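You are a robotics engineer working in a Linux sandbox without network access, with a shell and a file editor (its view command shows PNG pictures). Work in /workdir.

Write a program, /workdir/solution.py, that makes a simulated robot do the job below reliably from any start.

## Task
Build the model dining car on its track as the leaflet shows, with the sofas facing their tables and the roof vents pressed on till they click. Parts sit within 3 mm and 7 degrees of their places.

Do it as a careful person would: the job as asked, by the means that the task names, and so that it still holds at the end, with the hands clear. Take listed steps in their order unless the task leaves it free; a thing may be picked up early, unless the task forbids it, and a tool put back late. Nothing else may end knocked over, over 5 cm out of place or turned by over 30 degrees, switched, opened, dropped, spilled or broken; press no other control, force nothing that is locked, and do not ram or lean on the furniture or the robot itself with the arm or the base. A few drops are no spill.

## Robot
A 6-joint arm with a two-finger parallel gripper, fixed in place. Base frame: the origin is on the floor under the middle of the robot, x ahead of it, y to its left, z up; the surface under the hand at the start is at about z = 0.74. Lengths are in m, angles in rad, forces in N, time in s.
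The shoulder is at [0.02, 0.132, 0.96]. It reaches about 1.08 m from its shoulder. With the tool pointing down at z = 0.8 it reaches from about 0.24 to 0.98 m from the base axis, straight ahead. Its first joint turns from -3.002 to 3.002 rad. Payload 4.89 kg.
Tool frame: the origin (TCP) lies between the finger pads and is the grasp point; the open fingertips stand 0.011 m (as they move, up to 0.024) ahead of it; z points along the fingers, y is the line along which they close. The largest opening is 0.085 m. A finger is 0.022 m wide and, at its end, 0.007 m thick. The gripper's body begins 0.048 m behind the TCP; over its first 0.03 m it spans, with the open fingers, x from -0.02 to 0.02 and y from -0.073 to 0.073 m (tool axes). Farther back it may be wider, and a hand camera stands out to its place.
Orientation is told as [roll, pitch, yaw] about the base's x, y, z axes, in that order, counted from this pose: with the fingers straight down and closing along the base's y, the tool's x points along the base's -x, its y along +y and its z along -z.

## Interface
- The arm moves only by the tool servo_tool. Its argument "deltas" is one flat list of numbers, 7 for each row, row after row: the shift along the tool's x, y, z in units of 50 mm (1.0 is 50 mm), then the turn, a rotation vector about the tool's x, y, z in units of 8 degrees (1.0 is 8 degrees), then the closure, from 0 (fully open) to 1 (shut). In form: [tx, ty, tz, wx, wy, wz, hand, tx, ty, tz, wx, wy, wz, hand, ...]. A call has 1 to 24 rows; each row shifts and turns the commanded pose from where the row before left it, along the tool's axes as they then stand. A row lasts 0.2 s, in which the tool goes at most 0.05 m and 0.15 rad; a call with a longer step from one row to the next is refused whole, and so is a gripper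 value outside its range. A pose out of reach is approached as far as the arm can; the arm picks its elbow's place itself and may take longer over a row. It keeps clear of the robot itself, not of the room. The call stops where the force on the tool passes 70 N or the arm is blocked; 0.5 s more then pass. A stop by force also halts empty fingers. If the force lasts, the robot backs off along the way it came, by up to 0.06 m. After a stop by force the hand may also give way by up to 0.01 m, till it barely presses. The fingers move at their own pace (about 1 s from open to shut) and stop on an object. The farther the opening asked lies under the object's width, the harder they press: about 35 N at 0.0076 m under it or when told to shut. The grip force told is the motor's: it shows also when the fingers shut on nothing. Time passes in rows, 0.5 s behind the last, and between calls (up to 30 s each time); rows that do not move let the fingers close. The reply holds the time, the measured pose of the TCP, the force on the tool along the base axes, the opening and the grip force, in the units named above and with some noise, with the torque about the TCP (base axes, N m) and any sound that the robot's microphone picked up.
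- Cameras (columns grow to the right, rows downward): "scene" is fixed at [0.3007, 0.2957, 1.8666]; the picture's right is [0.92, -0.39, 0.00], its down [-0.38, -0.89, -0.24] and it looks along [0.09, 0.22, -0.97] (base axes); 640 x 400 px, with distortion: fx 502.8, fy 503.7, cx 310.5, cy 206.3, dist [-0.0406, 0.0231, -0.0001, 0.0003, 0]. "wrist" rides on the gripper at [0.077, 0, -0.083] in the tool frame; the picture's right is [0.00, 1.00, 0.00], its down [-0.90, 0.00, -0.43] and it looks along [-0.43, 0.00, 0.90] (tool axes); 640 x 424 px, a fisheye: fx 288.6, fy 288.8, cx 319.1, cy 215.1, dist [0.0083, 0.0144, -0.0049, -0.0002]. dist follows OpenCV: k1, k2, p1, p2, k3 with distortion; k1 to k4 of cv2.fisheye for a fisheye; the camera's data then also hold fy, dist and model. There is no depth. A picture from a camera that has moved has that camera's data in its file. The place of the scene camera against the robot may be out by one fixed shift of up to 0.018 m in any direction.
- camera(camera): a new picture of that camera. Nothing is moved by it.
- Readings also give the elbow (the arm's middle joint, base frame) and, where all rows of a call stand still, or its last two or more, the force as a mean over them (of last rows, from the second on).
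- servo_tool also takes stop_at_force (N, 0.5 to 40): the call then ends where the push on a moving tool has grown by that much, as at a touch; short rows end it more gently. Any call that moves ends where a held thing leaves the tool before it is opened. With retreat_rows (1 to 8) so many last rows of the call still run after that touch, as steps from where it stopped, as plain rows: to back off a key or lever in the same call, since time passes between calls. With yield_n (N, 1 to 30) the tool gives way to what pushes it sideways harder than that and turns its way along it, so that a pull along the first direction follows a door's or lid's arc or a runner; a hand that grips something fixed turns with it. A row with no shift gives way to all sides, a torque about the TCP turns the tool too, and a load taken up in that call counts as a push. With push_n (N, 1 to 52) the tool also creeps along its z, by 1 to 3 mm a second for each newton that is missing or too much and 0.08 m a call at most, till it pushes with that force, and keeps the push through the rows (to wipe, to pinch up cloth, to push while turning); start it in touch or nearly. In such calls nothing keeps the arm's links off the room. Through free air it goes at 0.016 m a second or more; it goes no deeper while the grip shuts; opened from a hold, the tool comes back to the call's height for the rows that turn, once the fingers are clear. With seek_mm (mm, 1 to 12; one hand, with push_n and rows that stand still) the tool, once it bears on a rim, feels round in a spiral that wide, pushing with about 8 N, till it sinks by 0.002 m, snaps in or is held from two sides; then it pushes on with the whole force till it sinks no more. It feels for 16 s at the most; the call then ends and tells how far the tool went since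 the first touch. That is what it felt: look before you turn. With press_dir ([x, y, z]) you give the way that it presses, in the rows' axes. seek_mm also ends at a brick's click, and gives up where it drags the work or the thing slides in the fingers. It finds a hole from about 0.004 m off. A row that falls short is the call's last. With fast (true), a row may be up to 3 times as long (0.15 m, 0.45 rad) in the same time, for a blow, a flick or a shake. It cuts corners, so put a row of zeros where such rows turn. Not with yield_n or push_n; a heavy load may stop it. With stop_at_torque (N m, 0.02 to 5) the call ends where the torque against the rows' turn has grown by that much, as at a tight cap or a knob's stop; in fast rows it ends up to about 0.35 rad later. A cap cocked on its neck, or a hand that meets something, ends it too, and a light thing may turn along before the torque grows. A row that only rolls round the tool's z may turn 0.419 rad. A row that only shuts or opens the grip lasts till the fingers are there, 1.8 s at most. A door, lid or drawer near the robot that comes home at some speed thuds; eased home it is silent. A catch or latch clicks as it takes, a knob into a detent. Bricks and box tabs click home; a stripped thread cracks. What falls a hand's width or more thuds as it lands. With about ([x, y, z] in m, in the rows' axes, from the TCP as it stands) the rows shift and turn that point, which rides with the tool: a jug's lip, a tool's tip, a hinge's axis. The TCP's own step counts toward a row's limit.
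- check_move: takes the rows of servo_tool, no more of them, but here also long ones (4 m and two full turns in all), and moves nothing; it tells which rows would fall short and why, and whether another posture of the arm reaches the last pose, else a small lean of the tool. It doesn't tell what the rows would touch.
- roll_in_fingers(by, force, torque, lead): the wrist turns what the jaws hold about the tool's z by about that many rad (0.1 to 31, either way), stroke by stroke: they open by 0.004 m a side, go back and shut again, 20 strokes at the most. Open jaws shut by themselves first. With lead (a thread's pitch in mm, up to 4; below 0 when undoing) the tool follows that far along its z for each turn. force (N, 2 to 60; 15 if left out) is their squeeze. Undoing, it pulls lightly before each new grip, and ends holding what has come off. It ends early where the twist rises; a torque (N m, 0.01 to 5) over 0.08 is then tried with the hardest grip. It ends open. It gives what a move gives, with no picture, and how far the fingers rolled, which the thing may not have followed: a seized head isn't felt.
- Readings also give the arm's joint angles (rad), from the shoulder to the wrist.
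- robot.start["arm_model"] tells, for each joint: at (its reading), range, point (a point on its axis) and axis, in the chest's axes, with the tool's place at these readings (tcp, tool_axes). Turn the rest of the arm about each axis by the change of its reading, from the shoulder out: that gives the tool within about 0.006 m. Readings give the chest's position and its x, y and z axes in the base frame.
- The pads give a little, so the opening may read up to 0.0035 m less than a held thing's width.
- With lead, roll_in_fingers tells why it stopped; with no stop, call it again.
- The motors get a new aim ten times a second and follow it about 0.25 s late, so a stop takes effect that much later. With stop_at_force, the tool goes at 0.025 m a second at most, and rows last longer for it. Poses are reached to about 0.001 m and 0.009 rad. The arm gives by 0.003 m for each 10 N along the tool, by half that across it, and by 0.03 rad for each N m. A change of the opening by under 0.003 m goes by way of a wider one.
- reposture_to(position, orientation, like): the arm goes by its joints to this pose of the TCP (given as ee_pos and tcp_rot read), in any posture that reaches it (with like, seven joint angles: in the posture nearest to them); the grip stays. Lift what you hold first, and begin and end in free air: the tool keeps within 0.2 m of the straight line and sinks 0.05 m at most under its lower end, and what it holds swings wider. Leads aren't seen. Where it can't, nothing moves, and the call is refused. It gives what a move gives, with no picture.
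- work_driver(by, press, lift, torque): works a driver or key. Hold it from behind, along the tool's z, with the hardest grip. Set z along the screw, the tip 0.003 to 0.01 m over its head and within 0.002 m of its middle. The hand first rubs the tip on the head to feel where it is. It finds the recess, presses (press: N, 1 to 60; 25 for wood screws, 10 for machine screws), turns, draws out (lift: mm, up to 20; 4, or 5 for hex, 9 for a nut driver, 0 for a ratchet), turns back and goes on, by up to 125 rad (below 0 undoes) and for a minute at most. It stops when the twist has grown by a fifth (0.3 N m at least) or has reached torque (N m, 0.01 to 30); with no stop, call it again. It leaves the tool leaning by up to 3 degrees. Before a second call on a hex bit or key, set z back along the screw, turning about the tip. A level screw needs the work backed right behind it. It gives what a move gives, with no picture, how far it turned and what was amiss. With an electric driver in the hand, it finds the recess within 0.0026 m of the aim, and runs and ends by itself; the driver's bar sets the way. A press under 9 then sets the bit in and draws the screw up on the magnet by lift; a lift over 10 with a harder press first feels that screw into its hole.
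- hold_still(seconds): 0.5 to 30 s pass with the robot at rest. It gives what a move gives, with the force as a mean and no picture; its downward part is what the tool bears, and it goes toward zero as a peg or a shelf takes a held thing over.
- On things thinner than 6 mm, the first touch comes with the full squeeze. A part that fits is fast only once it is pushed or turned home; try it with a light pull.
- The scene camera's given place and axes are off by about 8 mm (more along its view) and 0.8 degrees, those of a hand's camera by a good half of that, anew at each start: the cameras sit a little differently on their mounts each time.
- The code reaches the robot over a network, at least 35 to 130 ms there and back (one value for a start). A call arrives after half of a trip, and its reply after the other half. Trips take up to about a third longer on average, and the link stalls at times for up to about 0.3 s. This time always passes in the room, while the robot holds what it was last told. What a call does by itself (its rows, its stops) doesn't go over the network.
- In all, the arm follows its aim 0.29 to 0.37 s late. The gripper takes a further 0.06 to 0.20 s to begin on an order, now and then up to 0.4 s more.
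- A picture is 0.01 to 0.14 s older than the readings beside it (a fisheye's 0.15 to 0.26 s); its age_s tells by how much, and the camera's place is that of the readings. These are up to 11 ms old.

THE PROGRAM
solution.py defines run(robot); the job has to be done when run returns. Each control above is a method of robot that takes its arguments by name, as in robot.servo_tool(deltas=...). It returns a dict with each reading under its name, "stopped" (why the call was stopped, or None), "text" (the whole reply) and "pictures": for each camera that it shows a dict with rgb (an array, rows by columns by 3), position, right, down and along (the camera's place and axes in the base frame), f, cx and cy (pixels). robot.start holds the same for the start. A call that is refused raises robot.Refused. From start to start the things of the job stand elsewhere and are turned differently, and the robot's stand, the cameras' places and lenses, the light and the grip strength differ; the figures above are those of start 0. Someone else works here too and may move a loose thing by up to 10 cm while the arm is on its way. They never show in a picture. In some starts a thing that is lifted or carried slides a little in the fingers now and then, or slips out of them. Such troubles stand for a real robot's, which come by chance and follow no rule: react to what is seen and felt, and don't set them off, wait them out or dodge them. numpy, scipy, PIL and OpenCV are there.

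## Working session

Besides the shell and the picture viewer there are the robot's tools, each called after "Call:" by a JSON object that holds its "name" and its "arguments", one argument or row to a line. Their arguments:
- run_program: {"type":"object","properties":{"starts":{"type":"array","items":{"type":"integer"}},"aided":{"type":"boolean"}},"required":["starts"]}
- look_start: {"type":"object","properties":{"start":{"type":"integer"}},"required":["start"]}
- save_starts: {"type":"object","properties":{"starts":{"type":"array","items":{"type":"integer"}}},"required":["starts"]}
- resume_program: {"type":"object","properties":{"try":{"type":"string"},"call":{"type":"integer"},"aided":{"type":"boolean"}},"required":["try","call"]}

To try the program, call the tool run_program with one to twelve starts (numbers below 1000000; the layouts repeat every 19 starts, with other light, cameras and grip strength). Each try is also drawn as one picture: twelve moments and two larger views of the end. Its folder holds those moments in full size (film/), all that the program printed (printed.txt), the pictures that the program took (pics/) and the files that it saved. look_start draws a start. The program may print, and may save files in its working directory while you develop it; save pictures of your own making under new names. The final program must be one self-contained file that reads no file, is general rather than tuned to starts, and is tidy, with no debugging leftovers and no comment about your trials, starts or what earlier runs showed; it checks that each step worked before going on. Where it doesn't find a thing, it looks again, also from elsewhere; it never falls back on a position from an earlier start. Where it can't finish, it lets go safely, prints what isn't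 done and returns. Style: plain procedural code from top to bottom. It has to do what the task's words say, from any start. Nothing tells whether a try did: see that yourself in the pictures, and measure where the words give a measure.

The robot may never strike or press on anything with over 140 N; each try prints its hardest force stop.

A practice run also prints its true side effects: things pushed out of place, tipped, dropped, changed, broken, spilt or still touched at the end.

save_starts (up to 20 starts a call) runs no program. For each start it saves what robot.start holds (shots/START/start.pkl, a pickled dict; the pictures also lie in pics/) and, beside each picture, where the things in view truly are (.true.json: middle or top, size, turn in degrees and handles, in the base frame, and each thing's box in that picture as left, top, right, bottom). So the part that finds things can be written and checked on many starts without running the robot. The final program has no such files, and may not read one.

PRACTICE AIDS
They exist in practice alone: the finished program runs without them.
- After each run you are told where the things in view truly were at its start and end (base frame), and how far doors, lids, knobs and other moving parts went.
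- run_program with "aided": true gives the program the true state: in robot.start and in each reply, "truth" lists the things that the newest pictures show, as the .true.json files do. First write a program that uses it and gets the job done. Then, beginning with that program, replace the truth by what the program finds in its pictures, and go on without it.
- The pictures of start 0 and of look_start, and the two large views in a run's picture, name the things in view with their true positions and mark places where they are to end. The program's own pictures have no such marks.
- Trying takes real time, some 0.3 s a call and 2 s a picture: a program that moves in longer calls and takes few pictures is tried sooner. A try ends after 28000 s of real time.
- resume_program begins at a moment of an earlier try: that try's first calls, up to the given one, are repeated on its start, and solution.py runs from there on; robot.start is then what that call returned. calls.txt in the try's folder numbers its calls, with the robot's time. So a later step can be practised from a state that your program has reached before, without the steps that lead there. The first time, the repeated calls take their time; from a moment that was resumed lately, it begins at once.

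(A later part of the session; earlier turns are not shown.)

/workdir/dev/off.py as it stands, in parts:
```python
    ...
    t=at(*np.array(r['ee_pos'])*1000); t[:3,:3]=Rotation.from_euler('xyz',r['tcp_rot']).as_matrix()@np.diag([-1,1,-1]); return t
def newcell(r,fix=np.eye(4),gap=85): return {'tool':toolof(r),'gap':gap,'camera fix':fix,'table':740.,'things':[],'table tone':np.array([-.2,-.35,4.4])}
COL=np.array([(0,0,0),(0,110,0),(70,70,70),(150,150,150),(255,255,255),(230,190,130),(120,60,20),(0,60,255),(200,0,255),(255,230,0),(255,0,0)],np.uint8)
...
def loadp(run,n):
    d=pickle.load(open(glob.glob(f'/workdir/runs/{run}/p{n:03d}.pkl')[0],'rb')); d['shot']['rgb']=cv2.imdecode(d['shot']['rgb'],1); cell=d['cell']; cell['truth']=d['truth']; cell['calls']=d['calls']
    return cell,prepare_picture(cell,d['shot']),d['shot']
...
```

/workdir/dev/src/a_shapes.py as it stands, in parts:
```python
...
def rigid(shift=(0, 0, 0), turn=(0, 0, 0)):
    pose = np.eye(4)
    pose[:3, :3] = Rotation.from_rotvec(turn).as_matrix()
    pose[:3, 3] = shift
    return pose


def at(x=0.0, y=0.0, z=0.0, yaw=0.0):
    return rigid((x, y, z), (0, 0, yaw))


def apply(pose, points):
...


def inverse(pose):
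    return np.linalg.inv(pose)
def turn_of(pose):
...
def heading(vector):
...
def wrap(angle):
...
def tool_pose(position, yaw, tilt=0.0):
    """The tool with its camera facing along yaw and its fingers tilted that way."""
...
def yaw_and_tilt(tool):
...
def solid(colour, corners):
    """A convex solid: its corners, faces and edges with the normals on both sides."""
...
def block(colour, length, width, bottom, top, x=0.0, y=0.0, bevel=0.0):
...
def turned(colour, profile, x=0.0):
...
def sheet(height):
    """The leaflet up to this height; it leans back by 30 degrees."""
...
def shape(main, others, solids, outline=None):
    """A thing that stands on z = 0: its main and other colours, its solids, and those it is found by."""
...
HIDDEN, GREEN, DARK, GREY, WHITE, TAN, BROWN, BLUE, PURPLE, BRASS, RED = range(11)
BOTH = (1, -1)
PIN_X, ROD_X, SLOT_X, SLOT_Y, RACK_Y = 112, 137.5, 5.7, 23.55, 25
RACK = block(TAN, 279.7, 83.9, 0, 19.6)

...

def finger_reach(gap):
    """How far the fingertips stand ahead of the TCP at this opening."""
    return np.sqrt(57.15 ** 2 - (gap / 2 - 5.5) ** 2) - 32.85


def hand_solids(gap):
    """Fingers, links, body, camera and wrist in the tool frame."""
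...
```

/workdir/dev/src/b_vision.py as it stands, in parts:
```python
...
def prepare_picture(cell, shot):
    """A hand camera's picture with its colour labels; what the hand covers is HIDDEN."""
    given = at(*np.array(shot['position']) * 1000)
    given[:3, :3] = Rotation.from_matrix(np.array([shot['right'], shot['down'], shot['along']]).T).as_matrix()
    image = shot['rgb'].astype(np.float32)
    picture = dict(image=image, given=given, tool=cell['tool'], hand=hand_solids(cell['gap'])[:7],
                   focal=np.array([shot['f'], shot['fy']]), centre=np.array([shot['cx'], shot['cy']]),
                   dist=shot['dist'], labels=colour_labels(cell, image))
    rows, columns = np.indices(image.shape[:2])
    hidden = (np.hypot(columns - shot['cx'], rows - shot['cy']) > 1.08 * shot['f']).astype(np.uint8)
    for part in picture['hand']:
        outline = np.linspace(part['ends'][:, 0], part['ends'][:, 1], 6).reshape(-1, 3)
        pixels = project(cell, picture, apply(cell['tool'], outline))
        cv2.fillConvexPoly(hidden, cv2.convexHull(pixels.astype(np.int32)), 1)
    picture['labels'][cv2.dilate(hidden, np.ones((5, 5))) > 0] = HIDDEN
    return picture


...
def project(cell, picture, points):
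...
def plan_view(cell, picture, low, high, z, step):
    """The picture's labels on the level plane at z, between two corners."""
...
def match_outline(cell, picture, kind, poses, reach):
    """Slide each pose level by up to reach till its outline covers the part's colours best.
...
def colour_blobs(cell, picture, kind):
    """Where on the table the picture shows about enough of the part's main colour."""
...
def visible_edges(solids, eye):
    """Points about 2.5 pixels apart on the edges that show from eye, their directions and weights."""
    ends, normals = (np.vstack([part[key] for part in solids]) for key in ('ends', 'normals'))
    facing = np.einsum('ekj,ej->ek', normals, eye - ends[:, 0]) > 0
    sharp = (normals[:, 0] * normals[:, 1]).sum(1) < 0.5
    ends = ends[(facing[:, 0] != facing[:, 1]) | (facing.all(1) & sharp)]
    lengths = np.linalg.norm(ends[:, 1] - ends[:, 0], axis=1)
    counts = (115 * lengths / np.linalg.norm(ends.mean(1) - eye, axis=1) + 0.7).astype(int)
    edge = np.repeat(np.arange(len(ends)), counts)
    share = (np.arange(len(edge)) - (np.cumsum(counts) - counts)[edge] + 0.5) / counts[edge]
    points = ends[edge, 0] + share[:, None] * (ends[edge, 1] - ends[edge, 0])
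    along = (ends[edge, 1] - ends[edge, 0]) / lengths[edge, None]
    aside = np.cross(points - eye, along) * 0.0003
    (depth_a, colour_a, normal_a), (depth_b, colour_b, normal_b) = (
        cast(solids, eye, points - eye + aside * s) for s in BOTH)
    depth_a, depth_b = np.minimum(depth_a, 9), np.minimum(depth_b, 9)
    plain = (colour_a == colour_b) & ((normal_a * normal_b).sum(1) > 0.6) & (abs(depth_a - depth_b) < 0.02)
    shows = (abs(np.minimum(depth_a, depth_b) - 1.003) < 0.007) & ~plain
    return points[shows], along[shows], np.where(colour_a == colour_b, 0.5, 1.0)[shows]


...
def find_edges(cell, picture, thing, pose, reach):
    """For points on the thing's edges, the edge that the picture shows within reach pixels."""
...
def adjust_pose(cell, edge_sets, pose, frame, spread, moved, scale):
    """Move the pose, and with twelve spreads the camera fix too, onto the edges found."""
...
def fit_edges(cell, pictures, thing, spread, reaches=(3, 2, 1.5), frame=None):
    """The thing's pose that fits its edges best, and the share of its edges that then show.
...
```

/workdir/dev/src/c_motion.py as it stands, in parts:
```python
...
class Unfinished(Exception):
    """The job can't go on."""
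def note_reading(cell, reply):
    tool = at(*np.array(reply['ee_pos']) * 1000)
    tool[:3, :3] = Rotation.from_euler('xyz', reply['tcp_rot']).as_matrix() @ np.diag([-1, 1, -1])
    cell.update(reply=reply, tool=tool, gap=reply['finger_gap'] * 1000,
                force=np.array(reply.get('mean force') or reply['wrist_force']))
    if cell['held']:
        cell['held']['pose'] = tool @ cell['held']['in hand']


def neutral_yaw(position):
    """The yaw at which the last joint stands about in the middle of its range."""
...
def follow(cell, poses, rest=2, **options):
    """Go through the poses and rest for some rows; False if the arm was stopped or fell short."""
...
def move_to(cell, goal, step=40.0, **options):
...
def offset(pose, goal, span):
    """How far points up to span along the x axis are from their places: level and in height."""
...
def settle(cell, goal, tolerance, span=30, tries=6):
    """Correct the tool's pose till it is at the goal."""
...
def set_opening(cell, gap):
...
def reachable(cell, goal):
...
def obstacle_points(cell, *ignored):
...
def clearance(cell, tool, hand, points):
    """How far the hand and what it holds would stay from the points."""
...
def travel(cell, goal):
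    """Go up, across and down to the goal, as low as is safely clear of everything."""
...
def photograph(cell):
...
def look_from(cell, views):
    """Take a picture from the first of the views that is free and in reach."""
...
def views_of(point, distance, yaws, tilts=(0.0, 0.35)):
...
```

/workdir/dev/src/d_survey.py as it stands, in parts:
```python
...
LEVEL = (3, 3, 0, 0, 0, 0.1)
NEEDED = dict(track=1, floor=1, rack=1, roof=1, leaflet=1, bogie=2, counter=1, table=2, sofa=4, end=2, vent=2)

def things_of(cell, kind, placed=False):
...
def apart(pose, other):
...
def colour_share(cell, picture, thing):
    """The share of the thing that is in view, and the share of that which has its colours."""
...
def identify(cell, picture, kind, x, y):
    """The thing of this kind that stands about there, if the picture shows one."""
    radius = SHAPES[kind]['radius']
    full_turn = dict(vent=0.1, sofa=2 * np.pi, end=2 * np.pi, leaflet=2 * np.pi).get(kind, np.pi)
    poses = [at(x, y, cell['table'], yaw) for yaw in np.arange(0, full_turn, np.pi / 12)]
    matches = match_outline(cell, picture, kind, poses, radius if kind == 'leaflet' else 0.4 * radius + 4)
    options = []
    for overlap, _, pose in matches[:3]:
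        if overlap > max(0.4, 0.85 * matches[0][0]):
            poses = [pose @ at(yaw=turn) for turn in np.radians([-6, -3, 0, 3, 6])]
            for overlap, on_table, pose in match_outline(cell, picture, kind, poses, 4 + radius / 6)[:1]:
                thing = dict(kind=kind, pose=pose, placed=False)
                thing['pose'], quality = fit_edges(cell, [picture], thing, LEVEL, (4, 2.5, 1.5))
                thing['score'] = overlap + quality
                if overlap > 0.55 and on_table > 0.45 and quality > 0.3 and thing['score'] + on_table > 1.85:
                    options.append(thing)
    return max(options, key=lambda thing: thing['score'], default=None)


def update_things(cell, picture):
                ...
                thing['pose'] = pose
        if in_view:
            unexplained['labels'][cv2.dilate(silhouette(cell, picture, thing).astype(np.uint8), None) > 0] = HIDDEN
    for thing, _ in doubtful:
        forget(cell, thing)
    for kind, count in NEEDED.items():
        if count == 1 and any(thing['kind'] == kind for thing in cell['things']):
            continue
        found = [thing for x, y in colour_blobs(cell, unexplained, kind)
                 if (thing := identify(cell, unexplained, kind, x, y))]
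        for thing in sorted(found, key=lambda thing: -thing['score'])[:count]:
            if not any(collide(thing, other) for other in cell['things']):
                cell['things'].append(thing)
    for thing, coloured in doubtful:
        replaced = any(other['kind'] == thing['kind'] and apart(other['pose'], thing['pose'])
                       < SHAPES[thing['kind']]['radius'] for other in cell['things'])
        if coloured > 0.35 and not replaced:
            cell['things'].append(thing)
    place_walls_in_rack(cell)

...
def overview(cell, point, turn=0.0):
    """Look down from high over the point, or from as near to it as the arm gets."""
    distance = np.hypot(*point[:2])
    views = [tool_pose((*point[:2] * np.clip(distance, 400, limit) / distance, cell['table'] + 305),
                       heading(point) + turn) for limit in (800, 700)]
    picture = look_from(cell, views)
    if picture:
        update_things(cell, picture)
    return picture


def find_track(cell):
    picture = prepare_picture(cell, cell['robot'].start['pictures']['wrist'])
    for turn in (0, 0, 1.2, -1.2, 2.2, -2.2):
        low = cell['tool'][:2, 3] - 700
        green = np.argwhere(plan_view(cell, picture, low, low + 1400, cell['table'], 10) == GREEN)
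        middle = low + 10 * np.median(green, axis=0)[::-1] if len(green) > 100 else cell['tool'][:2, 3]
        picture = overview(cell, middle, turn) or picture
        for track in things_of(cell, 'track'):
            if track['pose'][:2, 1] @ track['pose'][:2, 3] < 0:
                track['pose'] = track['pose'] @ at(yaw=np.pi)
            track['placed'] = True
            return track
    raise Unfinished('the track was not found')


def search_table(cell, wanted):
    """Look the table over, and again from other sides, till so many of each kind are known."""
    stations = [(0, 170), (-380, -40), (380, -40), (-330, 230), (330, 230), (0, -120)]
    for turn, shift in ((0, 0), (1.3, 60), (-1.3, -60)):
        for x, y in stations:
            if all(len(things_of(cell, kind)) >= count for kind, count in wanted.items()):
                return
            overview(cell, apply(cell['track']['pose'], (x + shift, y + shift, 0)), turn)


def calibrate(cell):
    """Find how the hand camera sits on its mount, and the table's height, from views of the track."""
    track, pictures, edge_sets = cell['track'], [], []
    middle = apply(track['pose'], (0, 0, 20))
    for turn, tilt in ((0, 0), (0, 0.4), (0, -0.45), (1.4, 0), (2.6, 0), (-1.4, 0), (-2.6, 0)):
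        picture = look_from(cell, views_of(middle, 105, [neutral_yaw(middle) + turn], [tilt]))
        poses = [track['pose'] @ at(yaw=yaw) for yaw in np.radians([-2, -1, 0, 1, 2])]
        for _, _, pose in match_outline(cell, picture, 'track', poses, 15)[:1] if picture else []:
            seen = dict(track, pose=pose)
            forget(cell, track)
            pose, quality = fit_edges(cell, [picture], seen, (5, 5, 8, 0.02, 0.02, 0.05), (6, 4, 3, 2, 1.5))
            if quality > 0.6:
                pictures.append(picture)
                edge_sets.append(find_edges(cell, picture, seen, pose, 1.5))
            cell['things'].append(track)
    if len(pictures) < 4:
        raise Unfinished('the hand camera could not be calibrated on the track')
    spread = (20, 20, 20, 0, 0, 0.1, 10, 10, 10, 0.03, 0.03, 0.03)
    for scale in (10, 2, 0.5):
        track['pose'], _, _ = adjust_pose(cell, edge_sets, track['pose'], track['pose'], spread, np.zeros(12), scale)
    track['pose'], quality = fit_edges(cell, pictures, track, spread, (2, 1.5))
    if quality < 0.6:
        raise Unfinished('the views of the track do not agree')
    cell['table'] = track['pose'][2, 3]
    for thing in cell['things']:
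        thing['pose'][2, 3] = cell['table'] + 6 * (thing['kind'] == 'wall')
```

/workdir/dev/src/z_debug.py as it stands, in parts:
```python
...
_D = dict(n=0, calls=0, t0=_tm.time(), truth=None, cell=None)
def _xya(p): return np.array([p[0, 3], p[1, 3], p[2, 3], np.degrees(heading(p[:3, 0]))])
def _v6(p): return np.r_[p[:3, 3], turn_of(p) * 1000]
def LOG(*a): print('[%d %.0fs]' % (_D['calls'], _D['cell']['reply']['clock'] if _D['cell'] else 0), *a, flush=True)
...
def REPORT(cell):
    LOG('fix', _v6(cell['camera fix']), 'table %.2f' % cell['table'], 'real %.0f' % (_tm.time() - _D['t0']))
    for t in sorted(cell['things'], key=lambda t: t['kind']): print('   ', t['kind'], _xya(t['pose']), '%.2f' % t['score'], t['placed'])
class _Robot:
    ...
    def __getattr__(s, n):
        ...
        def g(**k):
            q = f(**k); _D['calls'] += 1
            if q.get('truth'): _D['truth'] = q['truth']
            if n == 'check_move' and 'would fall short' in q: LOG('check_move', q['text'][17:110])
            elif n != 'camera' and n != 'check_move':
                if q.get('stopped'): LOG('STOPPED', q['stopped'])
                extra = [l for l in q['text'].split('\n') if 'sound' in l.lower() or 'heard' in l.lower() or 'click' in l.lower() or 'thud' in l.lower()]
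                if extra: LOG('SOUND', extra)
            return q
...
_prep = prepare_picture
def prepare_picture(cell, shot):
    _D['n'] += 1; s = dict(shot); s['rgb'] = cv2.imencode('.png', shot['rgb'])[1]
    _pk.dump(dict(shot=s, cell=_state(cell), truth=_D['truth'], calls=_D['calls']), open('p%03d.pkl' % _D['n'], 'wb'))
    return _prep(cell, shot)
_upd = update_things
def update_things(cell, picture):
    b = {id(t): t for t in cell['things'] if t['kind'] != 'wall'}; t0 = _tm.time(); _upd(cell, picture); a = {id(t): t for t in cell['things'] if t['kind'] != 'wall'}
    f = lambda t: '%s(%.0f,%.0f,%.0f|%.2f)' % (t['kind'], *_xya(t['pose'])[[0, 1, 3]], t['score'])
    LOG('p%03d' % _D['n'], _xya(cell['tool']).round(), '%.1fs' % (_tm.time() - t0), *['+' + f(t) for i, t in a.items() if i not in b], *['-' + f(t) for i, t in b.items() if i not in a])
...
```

```bash
cd /workdir/dev/src; python - <<'E'
s=open('a_shapes.py').read()
i=s.index("RACK = block"); j=s.index("def finger_reach")
s=s[:i]+'''RACK = block(TAN, 279.7, 83.9, 0, 19.4)

SHAPES = dict(
    track=shape([BROWN], [TAN, BRASS, GREY, WHITE], [
        block(BROWN, 349.6, 89.3, 0, 17.2, bevel=2.3),
        *(block(TAN, 7.8, 57.8, 16, 17.8, x=18 * i) for i in range(-9, 10)),
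        *(block(GREY, 339.5, 3.2, 17.5, 20.9, y=17.5 * s) for s in BOTH),
        *(block(BRASS, 19.6, 11.8, 15, 32.9, x=PIN_X * s, bevel=1.2) for s in BOTH)]),
    bogie=shape([DARK], [GREY, BRASS], [
        block(DARK, 65.7, 45.8, 19.7, 21.8),
        block(DARK, 65.5, 28.6, 4.4, 21),
        *(block(DARK, 59.5, 2, 8.1, 21, y=21.5 * s) for s in BOTH),
        turned(BRASS, [(3.9, 21), (3.9, 28.5), (2.3, 30.2)])]),
    floor=shape([TAN], [BROWN, BRASS], [
        block(TAN, 299.6, 57.7, 0, 9.8),
        *(block(BROWN, 4.8, 17.7, 8, 14.9, x=x, bevel=1) for x in (-98, -72, -46, 0, 46, 72, 98)),
        *(block(BROWN, 5.8, 33.7, 8, 15.1, x=ROD_X * s, bevel=1) for s in BOTH),
        *(block(DARK, 9.4, 9.4, 9, 9.82, x=PIN_X * s) for s in BOTH),
        *(turned(BRASS, [(2.9, 9), (2.9, 81.2), (1.7, 83)], x=ROD_X * s) for s in BOTH)]),
    counter=shape([RED], [BRASS, BROWN], [
        block(RED, 21.6, 35.7, 0, 23.9, bevel=0.55),
        turned(BRASS, [(5.9, 23), (5.9, 34.9), (2.5, 38.5)])]),
    table=shape([WHITE], [GREY], [
        block(WHITE, 23.7, 35.7, 19.3, 21.3, bevel=0.7),
        block(WHITE, 11.7, 33.6, 0, 20)]),
    sofa=shape([BLUE], [], [
        block(BLUE, 17.9, 35.8, 0, 13.1, bevel=0.7),
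        block(BLUE, 5.5, 35.4, 10, 28.8, x=-5.95, bevel=1)]),
    end=shape([PURPLE], [DARK, GREY], [
        block(PURPLE, 18.1, 57.8, 0, 49.9, x=-3.35),
        block(PURPLE, 24.8, 41.9, 0, 49.9),
        *(block(PURPLE, 24.8, 2.8, 0, 49.9, y=27.5 * s) for s in BOTH),
        block(DARK, 7, 7, 49, 49.92),
        block(DARK, 5, 24.4, 2.4, 44, x=-14)]),
    wall=shape([PURPLE], [], [
        block(PURPLE, 261.6, 4.15, 42.5, 49.6, bevel=0.55),
        block(PURPLE, 261.6, 4.15, 0, 20, bevel=0.55),
        *(block(PURPLE, 25.6, 4.15, 0, 49.6, x=118 * s, bevel=0.55) for s in BOTH),
        *(block(PURPLE, 21, 4.15, 0, 49.6, x=28.5 * s, bevel=0.55) for s in BOTH)]),
    roof=shape([WHITE], [], [
        solid(WHITE, [(152.9 * i, y * j, z) for i in BOTH for j in BOTH
                      for y, z in ((28.75, 0), (28.75, 8.1), (22.5, 12.4), (10.5, 14.75))]),
        *(turned(DARK, [(3.9, 14), (3.9, 14.77)], x=ROD_X * s) for s in BOTH)]),
    vent=shape([BRASS], [TAN], [turned(BRASS, [(8.55, 0), (8.55, 10.65), (3.9, 14.9)])]),
    rack=shape([TAN, BROWN, PURPLE], [RED], [RACK],
               outline=[RACK, *(block(PURPLE, 262, 4, 6, 56, y=RACK_Y * s) for s in BOTH)]),
    leaflet=shape([WHITE], [GREY, TAN, BROWN], [sheet(257), block(WHITE, 420, 150, 0, 4, y=75)],
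                  outline=[sheet(60)]),
)


'''+s[j:]
open('a_shapes.py','w').write(s)

s=open('b_vision.py').read()
s=s.replace('''    """Points about 2.5 pixels apart on the edges that show from eye, their directions and weights."""
    ends, normals = (np.vstack([part[key] for part in solids]) for key in ('ends', 'normals'))
''','''    """Points about 2.5 pixels apart on the edges that show from eye, their directions and weights.

    The edges of the grey steel rails are left out: their glints would mislead.
    """
    ends, normals = (np.vstack([part[key] for part in solids if part['colour'] != GREY])
                     for key in ('ends', 'normals'))
''')
s=s.replace("shows = (abs(np.minimum(depth_a, depth_b) - 1.003) < 0.007) & ~plain","shows = (np.maximum(depth_a, depth_b) > 0.995) & ~plain")
s=s.replace('''def prepare_picture(cell, shot):
    """A hand camera's picture with its colour labels; what the hand covers is HIDDEN."""
    given = at(*np.array(shot['position']) * 1000)
    given[:3, :3] = Rotation.from_matrix(np.array([shot['right'], shot['down'], shot['along']]).T).as_matrix()
    image = shot['rgb'].astype(np.float32)
    picture = dict(image=image, given=given, tool=cell['tool'], hand=hand_solids(cell['gap'])[:7],
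''','''def given_pose(shot):
    pose = at(*np.array(shot['position']) * 1000)
    pose[:3, :3] = Rotation.from_matrix(np.array([shot['right'], shot['down'], shot['along']]).T).as_matrix()
    return pose


def prepare_picture(cell, shot):
    """A hand camera's picture with its colour labels; what the hand covers is HIDDEN."""
    image, given = shot['rgb'].astype(np.float32), given_pose(shot)
    picture = dict(image=image, given=given, tool=given @ inverse(cell['mount']), hand=hand_solids(cell['gap'])[:7],
''')
s=s.replace("project(cell, picture, apply(cell['tool'], outline))","project(cell, picture, apply(picture['tool'], outline))")
open('b_vision.py','w').write(s)

s=open('c_motion.py').read()
s=s.replace("tool = at(*np.array(reply['ee_pos']) * 1000)","tool = at(*np.array(reply['ee_pos']) * 1000 + cell['reading offset'])")
open('c_motion.py','w').write(s)

s=open('d_survey.py').read()
s=s.replace("NEEDED = dict(track=1, floor=1,","NEEDED = dict(floor=1,")
s=s.replace("if overlap > 0.55 and on_table > 0.45 and quality > 0.3 and thing['score'] + on_table > 1.85:","if overlap > 0.55 and on_table > 0.45 and quality > 0.3 and thing['score'] + on_table > 2.05:")
i=s.index("def find_track"); j=s.index("def search_table")
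s=s[:i]+'''def find_track(cell):
    """Go over the middle of the table and look for the track; its y axis points away from the robot."""
    picture = prepare_picture(cell, cell['robot'].start['pictures']['wrist'])
    for turn in (0, 0, 1.2, -1.2, 2.2, -2.2):
        low = cell['tool'][:2, 3] - 700
        green = np.argwhere(plan_view(cell, picture, low, low + 1400, cell['table'], 10) == GREEN)
        middle = low + 10 * np.median(green, axis=0)[::-1] if len(green) > 100 else cell['tool'][:2, 3]
        picture = overview(cell, middle, turn) or picture
        for track in detect(cell, picture, 'track')[:1]:
            if track['pose'][:2, 1] @ track['pose'][:2, 3] < 0:
                track['pose'] = track['pose'] @ at(yaw=np.pi)
            return dict(track, placed=True)
    raise Unfinished('the track was not found')


'''+s[j:]
s=s.replace("""    picture = look_from(cell, views)
    if picture:
        update_things(cell, picture)
    return picture
""","""    return look_from(cell, views)
""")
s=s.replace("""            overview(cell, apply(cell['track']['pose'], (x + shift, y + shift, 0)), turn)
""","""            if picture := overview(cell, apply(cell['track']['pose'], (x + shift, y + shift, 0)), turn):
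                update_things(cell, picture)
""")
s=s.replace("stations = [(0, 170), (-380, -40), (380, -40), (-330, 230), (330, 230), (0, -120)]","stations = [(0, -100), (0, 170), (-380, -40), (380, -40), (-330, 230), (330, 230)]")
s=s.replace("""        found = [thing for x, y in colour_blobs(cell, unexplained, kind)
                 if (thing := identify(cell, unexplained, kind, x, y))]
        for thing in sorted(found, key=lambda thing: -thing['score'])[:count]:
""","""        for thing in detect(cell, unexplained, kind)[:count]:
""")
s=s.replace("def update_things(cell, picture):",'''def detect(cell, picture, kind):
    """The things of this kind that the picture shows standing on the table, the surest first."""
    found = [identify(cell, picture, kind, x, y) for x, y in colour_blobs(cell, picture, kind)]
    return sorted(filter(None, found), key=lambda thing: -thing['score'])


def update_things(cell, picture):''')
i=s.index("def calibrate")
s=s[:i]+'''def calibrate(cell):
    """Find how the hand camera sits on its mount, and the table's height, from views of the track."""
    track, pictures, edge_sets, tools = cell['track'], [], [], []
    middle = apply(track['pose'], (0, 0, 20))
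    for turn, tilt in ((0, 0), (0, 0.3), (0, -0.5), (1.4, 0), (2.6, 0), (-1.4, 0), (-2.6, 0)):
        picture = look_from(cell, views_of(middle, 105, [neutral_yaw(middle) + turn], [tilt]))
        poses = [track['pose'] @ at(yaw=yaw) for yaw in np.radians([-2, -1, 0, 1, 2])]
        for _, _, pose in match_outline(cell, picture, 'track', poses, 15)[:1] if picture else []:
            pose, quality = fit_edges(cell, [picture], dict(track, pose=pose),
                                      (5, 5, 8, 0.02, 0.02, 0.05), (6, 4, 3, 2, 1.5))
            if quality > 0.6:
                pictures.append(picture)
                tools.append(cell['tool'])
                edge_sets.append(find_edges(cell, picture, track, pose, 1.5))
    if len(pictures) < 4:
        raise Unfinished('the hand camera could not be calibrated on the track')
    spread = (20, 20, 20, 0, 0, 0.1, 10, 10, 10, 0.03, 0.03, 0.03)
    for scale in (10, 2, 0.5):
        track['pose'], _, _ = adjust_pose(cell, edge_sets, track['pose'], track['pose'], spread, np.zeros(12), scale)
    track['pose'], quality = fit_edges(cell, pictures, track, spread, (2, 1.5))
    if quality < 0.6:
        raise Unfinished('the views of the track do not agree')
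    cell['table'] = track['pose'][2, 3]
    # The camera's given places also stand a little aside of the readings, the same way everywhere.
    gaps = np.concatenate([picture['given'][:3, 3] - tool[:3, 3] for picture, tool in zip(pictures, tools)])
    terms = np.vstack([np.c_[tool[:3, :3], np.eye(3)[:, :2]] for tool in tools])
    solution = np.linalg.lstsq(terms, gaps, rcond=None)[0]
    turns = [(inverse(tool) @ picture['given'])[:3, :3] for picture, tool in zip(pictures, tools)]
    cell['mount'] = rigid(solution[:3], Rotation.from_matrix(turns).mean().as_rotvec())
    cell['reading offset'] = np.append(solution[3:], 0)


'''
open('d_survey.py','w').write(s)
E
cat > e_build.py <<'E'
# ---------------------------------------------------------------- taking a part

# Width between the fingers, height of the fingertips over the part's foot, and how far the
# grip is off the middle so that the camera sees the part's near end.
GRIPS = dict(bogie=(46, 9, 0), floor=(58, 2, 0), counter=(36, 6, 0), table=(36, 7, 0), sofa=(36, 3, 0),
             end=(58, 30, 0), wall=(4, 35, 33), roof=(58, 2, 45), vent=(17, 2.5, 0))
SPARE_OPENING = 11


def look_at(cell, thing):
    """Look closely at a loose thing; returns it as it now stands, or None if it isn't about there."""
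    point, kind = thing['pose'][:3, 3], thing['kind']
    set_opening(cell, 85)
    picture = look_from(cell, views_of(point, 100 + 0.7 * SHAPES[kind]['radius'],
                                       heading(point) + np.array([0, 0.7, -0.7, 1.4, -1.4])))
    if picture is None:
        return None
    fresh = identify(cell, picture, kind, *point[:2]) if kind != 'wall' else None
    if fresh:
        thing.update(fresh)
    update_things(cell, picture)
    nearest = min(things_of(cell, kind), key=lambda other: np.linalg.norm(other['pose'][:3, 3] - point), default=None)
    return nearest if nearest and np.linalg.norm(nearest['pose'][:3, 3] - point) < 20 else None


def plan_grip(cell, thing, seat):
    """The best (pose of the thing, tool in its frame) that is free both where it stands and at its seat."""
    kind = thing['kind']
    width, tip, shift = GRIPS[kind]
    twins = dict(sofa=[0], end=[0], vent=np.arange(12) * np.pi / 6).get(kind, [0, np.pi])
    hand = hand_solids(width + SPARE_OPENING)
    points = obstacle_points(cell, thing)
    outward = apply(inverse(cell['track']['pose']), seat[:3, 3])[0] * cell['track']['pose'][:3, 0]
    options = []
    for yaw in (0, np.pi):
        grip = tool_pose((-shift * np.cos(yaw), 0, tip + finger_reach(width)), yaw)
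        for twin in twins:
            pose = thing['pose'] @ at(yaw=twin)
            room = min(clearance(cell, at(z=z) @ pose @ grip, hand, points) for z in (0, 25))
            turn = abs(wrap(yaw_and_tilt(pose @ grip)[0] - neutral_yaw(pose[:3, 3])))
            if room > 1.5:
                options.append((min(room, 8) + 3 * ((seat @ grip)[:3, 0] @ outward > 20) - turn, pose, grip))
    for _, pose, grip in sorted(options, key=lambda option: -option[0]):
        if reachable(cell, at(z=60) @ pose @ grip) and reachable(cell, pose @ grip):
            return pose, grip
    return None


def pick_up(cell, thing, grip, width):
    """Take the thing with the tool at grip in its frame; False if it wasn't there to take."""
    cloud = apply(thing['pose'], SHAPES[thing['kind']]['cloud'])
    tool = thing['pose'] @ grip
    top = cloud[np.hypot(*(cloud[:, :2] - tool[:2, 3]).T) < 45, 2].max()
    above = at(z=top + 8 + finger_reach(width) - tool[2, 3])
    set_opening(cell, width + SPARE_OPENING)
    travel(cell, above @ tool)
    picture = photograph(cell)
    pose, quality = fit_edges(cell, [picture], thing, LEVEL, (6, 3, 1.5))
    if quality < 0.55 or colour_share(cell, picture, dict(thing, pose=pose))[1] < 0.6:
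        return False
    thing['pose'] = pose
    settle(cell, above @ pose @ grip, 1.0)
    if move_to(cell, pose @ grip, step=4, stop_at_force=5):
        settle(cell, pose @ grip, 0.7)
        set_opening(cell, 0)
        if abs(cell['gap'] - width) < 3:
            seen = inverse(cell['tool']) @ pose
            in_hand = inverse(grip)
            in_hand[[0, 2], 3] = seen[[0, 2], 3]
            thing['in hand'] = rigid(turn=(0, turn_of(seen @ grip)[1], 0)) @ in_hand
            thing['in hand'][:3, 3] = in_hand[:3, 3]
            thing['width'], cell['held'] = cell['gap'], thing
            if 'slot' in thing:
                cell['full slots'].remove(thing.pop('slot'))
            return True
        set_opening(cell, width + SPARE_OPENING)
    move_to(cell, above @ cell['tool'], step=10)
    return False


def measure_in_hand(cell, picture):
    """See how the held part sits in the fingers; False if it doesn't show there."""
    held = cell['held']
    held['pose'] = picture['tool'] @ held['in hand']
    pose, quality = fit_edges(cell, [picture], held, (1, 0.2, 0.05, 0.001, 0.002, 0.002), (4, 2, 1.5), picture['tool'])
    held['in hand'] = inverse(picture['tool']) @ pose
    return quality > 0.5


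def let_go(cell):
    """Open the fingers a little and lift them clear of the part."""
    held = cell['held']
    cell['held'] = None
    set_opening(cell, held['width'] + 9)
    move_to(cell, at(z=55) @ cell['tool'], step=10)


# ---------------------------------------------------------------- setting a part in its place

# The leaflet's steps: each part with its place on the track (x, y, height over the table, yaw).
STEPS = [
    ('bogie', (PIN_X, 0, 21, 0)), ('bogie', (-PIN_X, 0, 21, 0)),
    ('floor', (0, 0, 43, 0)),
    ('counter', (0, 0, 53, 0)), ('table', (72, 0, 53, 0)), ('table', (-72, 0, 53, 0)),
    ('sofa', (46, 0, 53, 0)), ('sofa', (98, 0, 53, np.pi)),
    ('sofa', (-46, 0, 53, np.pi)), ('sofa', (-98, 0, 53, 0)),
    ('end', (ROD_X, 0, 53, np.pi)), ('end', (-ROD_X, 0, 53, 0)),
    ('wall', (0, SLOT_Y, 53, 0)), ('wall', (0, -SLOT_Y, 53, 0)),
    ('roof', (0, 0, 103, 0)),
    ('vent', (ROD_X, 0, 118, 0)), ('vent', (-ROD_X, 0, 118, 0))]

# Height over the seat at which a part first meets its guides, how far out these are, and the aim needed.
FITS = dict(bogie=(8, 10, 0.5), floor=(8.5, 112, 0.9), counter=(5.2, 10, 0.45), table=(5.2, 10, 0.45),
            sofa=(5.2, 10, 0.45), end=(73.2, 15, 0.5), wall=(50, 131, 0.5), roof=(23.2, 137, 0.9),
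            vent=(8.2, 0, 0.4))


def between(right, left, z):
    return at(*(right[:2] + left[:2]) / 2, z, heading(right - left))


def seat_of(cell, kind, place):
    """Where the part goes, reckoned from the parts that carry it as they were last seen."""
    x, y, z, yaw = place
    if kind == 'bogie':
        return cell['track']['pose'] @ at(*place)
    if kind == 'floor':
        return between(*(bogie['pose'][:3, 3] for bogie in things_of(cell, 'bogie', True)), cell['table'] + z)
    if kind == 'wall':
        right, left = (end['pose'] for end in things_of(cell, 'end', True))
        return between(apply(right, (SLOT_X, -y, 0)), apply(left, (SLOT_X, y, 0)), cell['table'] + z)
    return things_of(cell, 'floor', True)[0]['pose'] @ at(x, y, z - 43, yaw)


def measure_car(cell, picture):
    """Measure anew the parts of the car that carry others: they shift a little within their play."""
    for kind in ('bogie', 'floor', 'end'):
        for thing in things_of(cell, kind, True):
            if apart(thing['pose'], picture['tool']) < SHAPES[kind]['radius'] + 95:
                pose, quality = fit_edges(cell, [picture], thing, (0.5, 0.5, 0, 0, 0, 0.5 / SHAPES[kind]['radius']))
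                if quality > 0.6:
                    thing['pose'] = pose


def align(cell, goal, span, tolerance):
    """Bring the held part to the goal; the arm's aim is coarse, so it may take several tries."""
    held = cell['held']
    for tries in range(14):
        level, height = offset(held['pose'], goal, span)
        if level < tolerance * (1 + tries / 20) and height < 1 + span / 150:
            break
        move_to(cell, goal @ inverse(held['in hand']))


def lower(cell, seat, entry):
    """Let the held part down by feel; returns how high over its seat it got stuck, or about 0."""
    held, free = cell['held'], cell['force']
    stops = 0
    while True:
        height = held['pose'][2, 3] - seat[2, 3]
        drop, step = (height + 1.5, 0.8) if height < 11 else (6, 0.8) if height > entry - 2 else (height - 8, 3)
        stops += not move_to(cell, at(z=-drop) @ cell['tool'], step=step, stop_at_force=3)
        height, side = held['pose'][2, 3] - seat[2, 3], (cell['force'] - free)[:2]
        if height < 0.8 or stops > 2 or stops and height > entry - 1.5:
            return height
        if np.linalg.norm(side) > 1:
            move_to(cell, at(*0.2 * side) @ cell['tool'])


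def insert(cell, kind, place):
    """Carry the held part to its place and set it in; False if it wouldn't go."""
    held = cell['held']
    entry, span, tolerance = FITS[kind]
    hover = at(z=entry + 2.5)
    travel(cell, at(z=6) @ hover @ seat_of(cell, kind, place) @ inverse(held['in hand']))
    for x, y in ((0, 0), (0, 0), (0.8, 0), (-0.8, 0), (0, 0.8), (0, -0.8)):
        picture = photograph(cell)
        if not measure_in_hand(cell, picture):
            return False
        measure_car(cell, picture)
        seat = seat_of(cell, kind, place) @ at(x, y)
        move_to(cell, hover @ seat @ inverse(held['in hand']), step=5)
        align(cell, hover @ seat, span, tolerance)
        height = lower(cell, seat, entry)
        if kind == 'vent' and height < entry - 2:
            return press_home(cell, seat)
        if height < 0.8:
            return True
        move_to(cell, at(z=entry + 4 - height) @ cell['tool'], step=5)
    return False


def press_home(cell, seat):
    """Press the held vent down on its rod till it clicks."""
    for force in (8, 15, 25, 35):
        follow(cell, [cell['tool']], rest=9, push_n=force)
        if 'click' in cell['reply']['text']:
            return True
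    return False


def install(cell, kind, place):
    for _ in range(6):
        search_table(cell, {kind: 1})
        if not things_of(cell, kind):
            raise Unfinished(f'no {kind} was found')
        seat = seat_of(cell, kind, place)
        if kind == 'wall':
            for end in things_of(cell, 'end', True):
                view = end['pose'] @ tool_pose((0, 0, 115), np.pi)
                measure_car(cell, look_from(cell, [view]))
        thing = look_at(cell, min(things_of(cell, kind), key=lambda thing: apart(thing['pose'], seat)))
        plan = thing and plan_grip(cell, thing, seat)
        if not plan:
            continue
        thing['pose'], grip = plan
        if not pick_up(cell, thing, grip, GRIPS[kind][0]):
            continue
        if not insert(cell, kind, place):
            raise Unfinished(f'the {kind} would not go in')
        let_go(cell)
        picture = photograph(cell)
        thing['pose'] = seat_of(cell, kind, place)
        thing['placed'] = True
        measure_car(cell, picture)
        CHECK(cell, picture, thing, place)
        return
    raise Unfinished(f'the {kind} could not be picked up')


E
cat > y_main.py <<'E'
def run(robot):
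    cell = {'robot': robot, 'things': [], 'held': None, 'closure': 0.0, 'table': 740.0, 'full slots': [-1, 1],
            'camera fix': np.eye(4), 'reading offset': np.zeros(3), 'table tone': np.array([-0.2, -0.35, 4.4])}
    note_reading(cell, robot.start)
    cell['mount'] = inverse(cell['tool']) @ given_pose(robot.start['pictures']['wrist'])
    done = 0
    try:
        cell['track'] = find_track(cell)
        calibrate(cell)
        cell['things'].append(cell['track'])
        search_table(cell, NEEDED)
        REPORT(cell)
        for kind, place in STEPS:
            install(cell, kind, place)
            done += 1
    except Unfinished as trouble:
        print(f'Not finished: {trouble}. Not in place:', ', '.join(kind for kind, _ in STEPS[done:]))
    REPORT(cell)
E
cat >> z_debug.py <<'E'
def _wrap(name, before=None, after=None):
    f = globals()[name]
    def g(cell, *a, **k):
        b = before(cell, *a) if before else None
        r = f(cell, *a, **k)
        if after: after(cell, r, b, *a)
        return r
    globals()[name] = g
def _truth(t):
    n = dict(floor='carriage floor', sofa='model sofa', table='model table', counter='model counter', end='carriage end', wall='window wall', roof='carriage roof', vent='roof vent').get(t['kind'], t['kind'])
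    c = [x for x in _D['truth'] or [] if x['name'] == n]
    if not c: return ''
    x = min(c, key=lambda x: np.linalg.norm(np.array(x['centre'][:2]) * 1000 - t['pose'][:2, 3]))
    return 'truth %s yaw %s tilt %s foot %s' % ((np.array(x['centre']) * 1000).round().astype(int).tolist(), x['yaw'], x['tilt'], round(x['foot_top_z'][0] * 1000))
def CHECK(cell, picture, thing, place):
    seat = seat_of(cell, thing['kind'], place); pose, q = fit_edges(cell, [picture], thing, LEVEL)
    LOG('CHECK p%03d' % _D['n'], thing['kind'], 'vs seat', _v6(inverse(seat) @ pose)[[0, 1, 5]], 'q %.2f' % q, _xya(pose), _truth(thing), 'real %.0f' % (_tm.time() - _D['t0']))
_wrap('install', lambda c, k, p: LOG('=====', k, p))
_wrap('plan_grip', None, lambda c, r, b, t, s: LOG('plan', None if r is None else (_xya(r[0]), round(np.degrees(yaw_and_tilt(r[0] @ r[1])[0]))), _truth(t)))
def _ap(c, r, b, t, g, w):
    LOG('pick', r, 'gap %.1f' % c['gap'], 'F', c['force'], _v6(t['in hand'] @ g) if r else '')
    if r and DEV_REF:
        p = photograph(c); t['pose'] = p['tool'] @ t['in hand']
        LOG('   ref p%03d' % _D['n'], *[(_v6(inverse(p['tool']) @ q @ inverse(t['in hand'])), round(u, 2)) for q, u in [fit_edges(c, [p], t, s, (4, 2, 1.5), p['tool']) for s in ((1, .5, .01, .001, .001, .002), (2, .5, 2, .01, .1, .02))]])
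_wrap('pick_up', None, _ap)
def _am(c, r, b, p):
    t = c['held']; d = _v6(t['in hand'] @ inverse(b)); q, u = fit_edges(c, [p], t, (2, .5, 2, .01, .1, .02), (4, 2, 1.5), p['tool'])
    LOG('in hand p%03d' % _D['n'], r, d, 'free', _v6(inverse(p['tool']) @ q @ inverse(b)), '%.2f' % u, 'gap %.1f' % c['gap'], 'F', c['force'], 'M', c['reply']['moment'])
_wrap('measure_in_hand', lambda c, p: c['held']['in hand'], _am)
_wrap('measure_car', lambda c, p: [(t, t['pose']) for t in c['things']], lambda c, r, b, p: LOG('car p%03d' % _D['n'], *['%s %s' % (t['kind'], _v6(inverse(q) @ t['pose'])[[0, 1, 5]]) for t, q in b if t['pose'] is not q]))
_wrap('align', lambda c, *a: _D['calls'], lambda c, r, b, g, s, tol: LOG('align', _D['calls'] - b, _v6(inverse(g) @ c['held']['pose'])))
def _bl(c, seat, e): _D['seat'] = seat
def _al(c, r, b, *a): _D['seat'] = None; LOG('lower ->', '%.2f' % r)
_wrap('lower', _bl, _al)
_wrap('press_home', lambda c, s: _bl(c, s, 0), lambda c, r, b, s: _al(c, r, b))
def _af(c, r, b, *a):
    s = _D.get('seat')
    if s is not None: LOG('    ', _v6(inverse(s) @ c['held']['pose']), 'F', s[:3, :3].T @ c['force'], 'M', s[:3, :3].T @ c['reply']['moment'], '' if r else 'stop')
_wrap('follow', None, _af)
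DEV_REF = True
E
sed -i "s/if q.get('stopped'): LOG('STOPPED', q\['stopped'\])/if q.get('stopped') and _D.get('seat') is None: LOG('STOPPED', q['stopped'])/" z_debug.py
sed -i "s/'%.2f' % t\['score'\], t\['placed'\])/'%.2f' % t['score'], t['placed'], file=_F)/; s/^def LOG(\*a): print(\(.*\), flush=True)/_F = open('log.txt', 'w')\ndef LOG(*a): print(\1, flush=True, file=_F)/" z_debug.py
sed -i "s/LOG('fix', _v6(cell\['camera fix'\]),/LOG('fix', _v6(cell['camera fix']), cell['reading offset'], cell['mount'][:3, 3],/" z_debug.py
sed -i "s/def newcell(r,fix=np.eye(4),gap=85): return {/MOUNT=rigid((77,0,-83),np.array([-348.6,-348.8,1543.8])\/1000)\ndef newcell(r,fix=np.eye(4),gap=85): return {'mount':MOUNT,'held':None,/; s/cell\['calls'\]=d\['calls'\]/cell['calls']=d['calls']; cell.setdefault('mount',MOUNT)/" ../off.py
../make.sh; grep -n "_F" z_debug.py | cut -c1-120
```

```text
1095 /workdir/solution.py
9:_F = open('log.txt', 'w')
10:def LOG(*a): print('[%d %.0fs]' % (_D['calls'], _D['cell']['reply']['clock'] if _D['cell'] else 0), *a, flush=True, f
14:    for t in sorted(cell['things'], key=lambda t: t['kind']): print('   ', t['kind'], _xya(t['pose']), '%.2f' % t['sc
```

Call:
{"name": "run_program", "arguments": {
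  "starts": [0],
  "aided": true
}}

```text
start 0: the program ran to its end; ended at 368 s after 192 calls; force stops 0; side effects: none; picture: runs/012_start0/film.png
truly, at the start (base frame, m): bogie middle [0.188, 0.695, 0.755], turned 7.0 degrees; bogie middle [0.856, 0.302, 0.755], turned -71.0 degrees; carriage floor middle [0.405, 0.365, 0.781], turned 146.0 degrees; model sofa middle [0.309, 0.634, 0.754], turned -124.0 degrees; model sofa middle [0.286, 0.58, 0.754], turned 147.0 degrees; model sofa middle [0.622, 0.254, 0.754], turned -11.0 degrees; model sofa middle [0.657, 0.317, 0.754], turned 159.0 degrees; model table middle [0.378, 0.847, 0.75], turned -158.0 degrees; model table middle [0.251, 0.534, 0.75], turned 142.0 degrees; model counter middle [0.065, 0.66, 0.759], turned 31.0 degrees; carriage end middle [0.598, 0.154, 0.765], turned 78.0 degrees; carriage end middle [0.7, 0.21, 0.765], turned 175.0 degrees; window wall middle [0.304, 0.757, 0.771], turned -45.0 degrees; window wall middle [0.339, 0.792, 0.771], turned -45.0 degrees; carriage roof middle [0.559, 0.544, 0.748], turned -44.0 degrees; roof vent middle [0.673, 0.536, 0.747], turned -158.0 degrees
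truly, at the end (base frame, m): bogie middle [0.188, 0.695, 0.755], turned 7.0 degrees; bogie middle [0.549, 0.391, 0.776], turned 135.0 degrees; carriage floor middle [0.405, 0.365, 0.781], turned 146.0 degrees; model sofa middle [0.309, 0.634, 0.754], turned -124.0 degrees; model sofa middle [0.286, 0.58, 0.754], turned 147.0 degrees; model sofa middle [0.622, 0.254, 0.754], turned -11.0 degrees; model sofa middle [0.657, 0.317, 0.754], turned 159.0 degrees; model table middle [0.378, 0.847, 0.75], turned -158.0 degrees; model table middle [0.251, 0.534, 0.75], turned 142.0 degrees; model counter middle [0.065, 0.66, 0.759], turned 31.0 degrees; carriage end middle [0.598, 0.154, 0.765], turned 78.0 degrees; carriage end middle [0.7, 0.21, 0.765], turned 175.0 degrees; window wall middle [0.304, 0.757, 0.771], turned -45.0 degrees; window wall middle [0.339, 0.792, 0.771], turned -45.0 degrees; carriage roof middle [0.559, 0.544, 0.748], turned -44.0 degrees; roof vent middle [0.673, 0.536, 0.747], turned -158.0 degrees
Not finished: the bogie could not be picked up. Not in place: bogie, floor, counter, table, table, sofa, sofa, sofa, sofa, end, end, wall, wall, roof, vent, vent
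```

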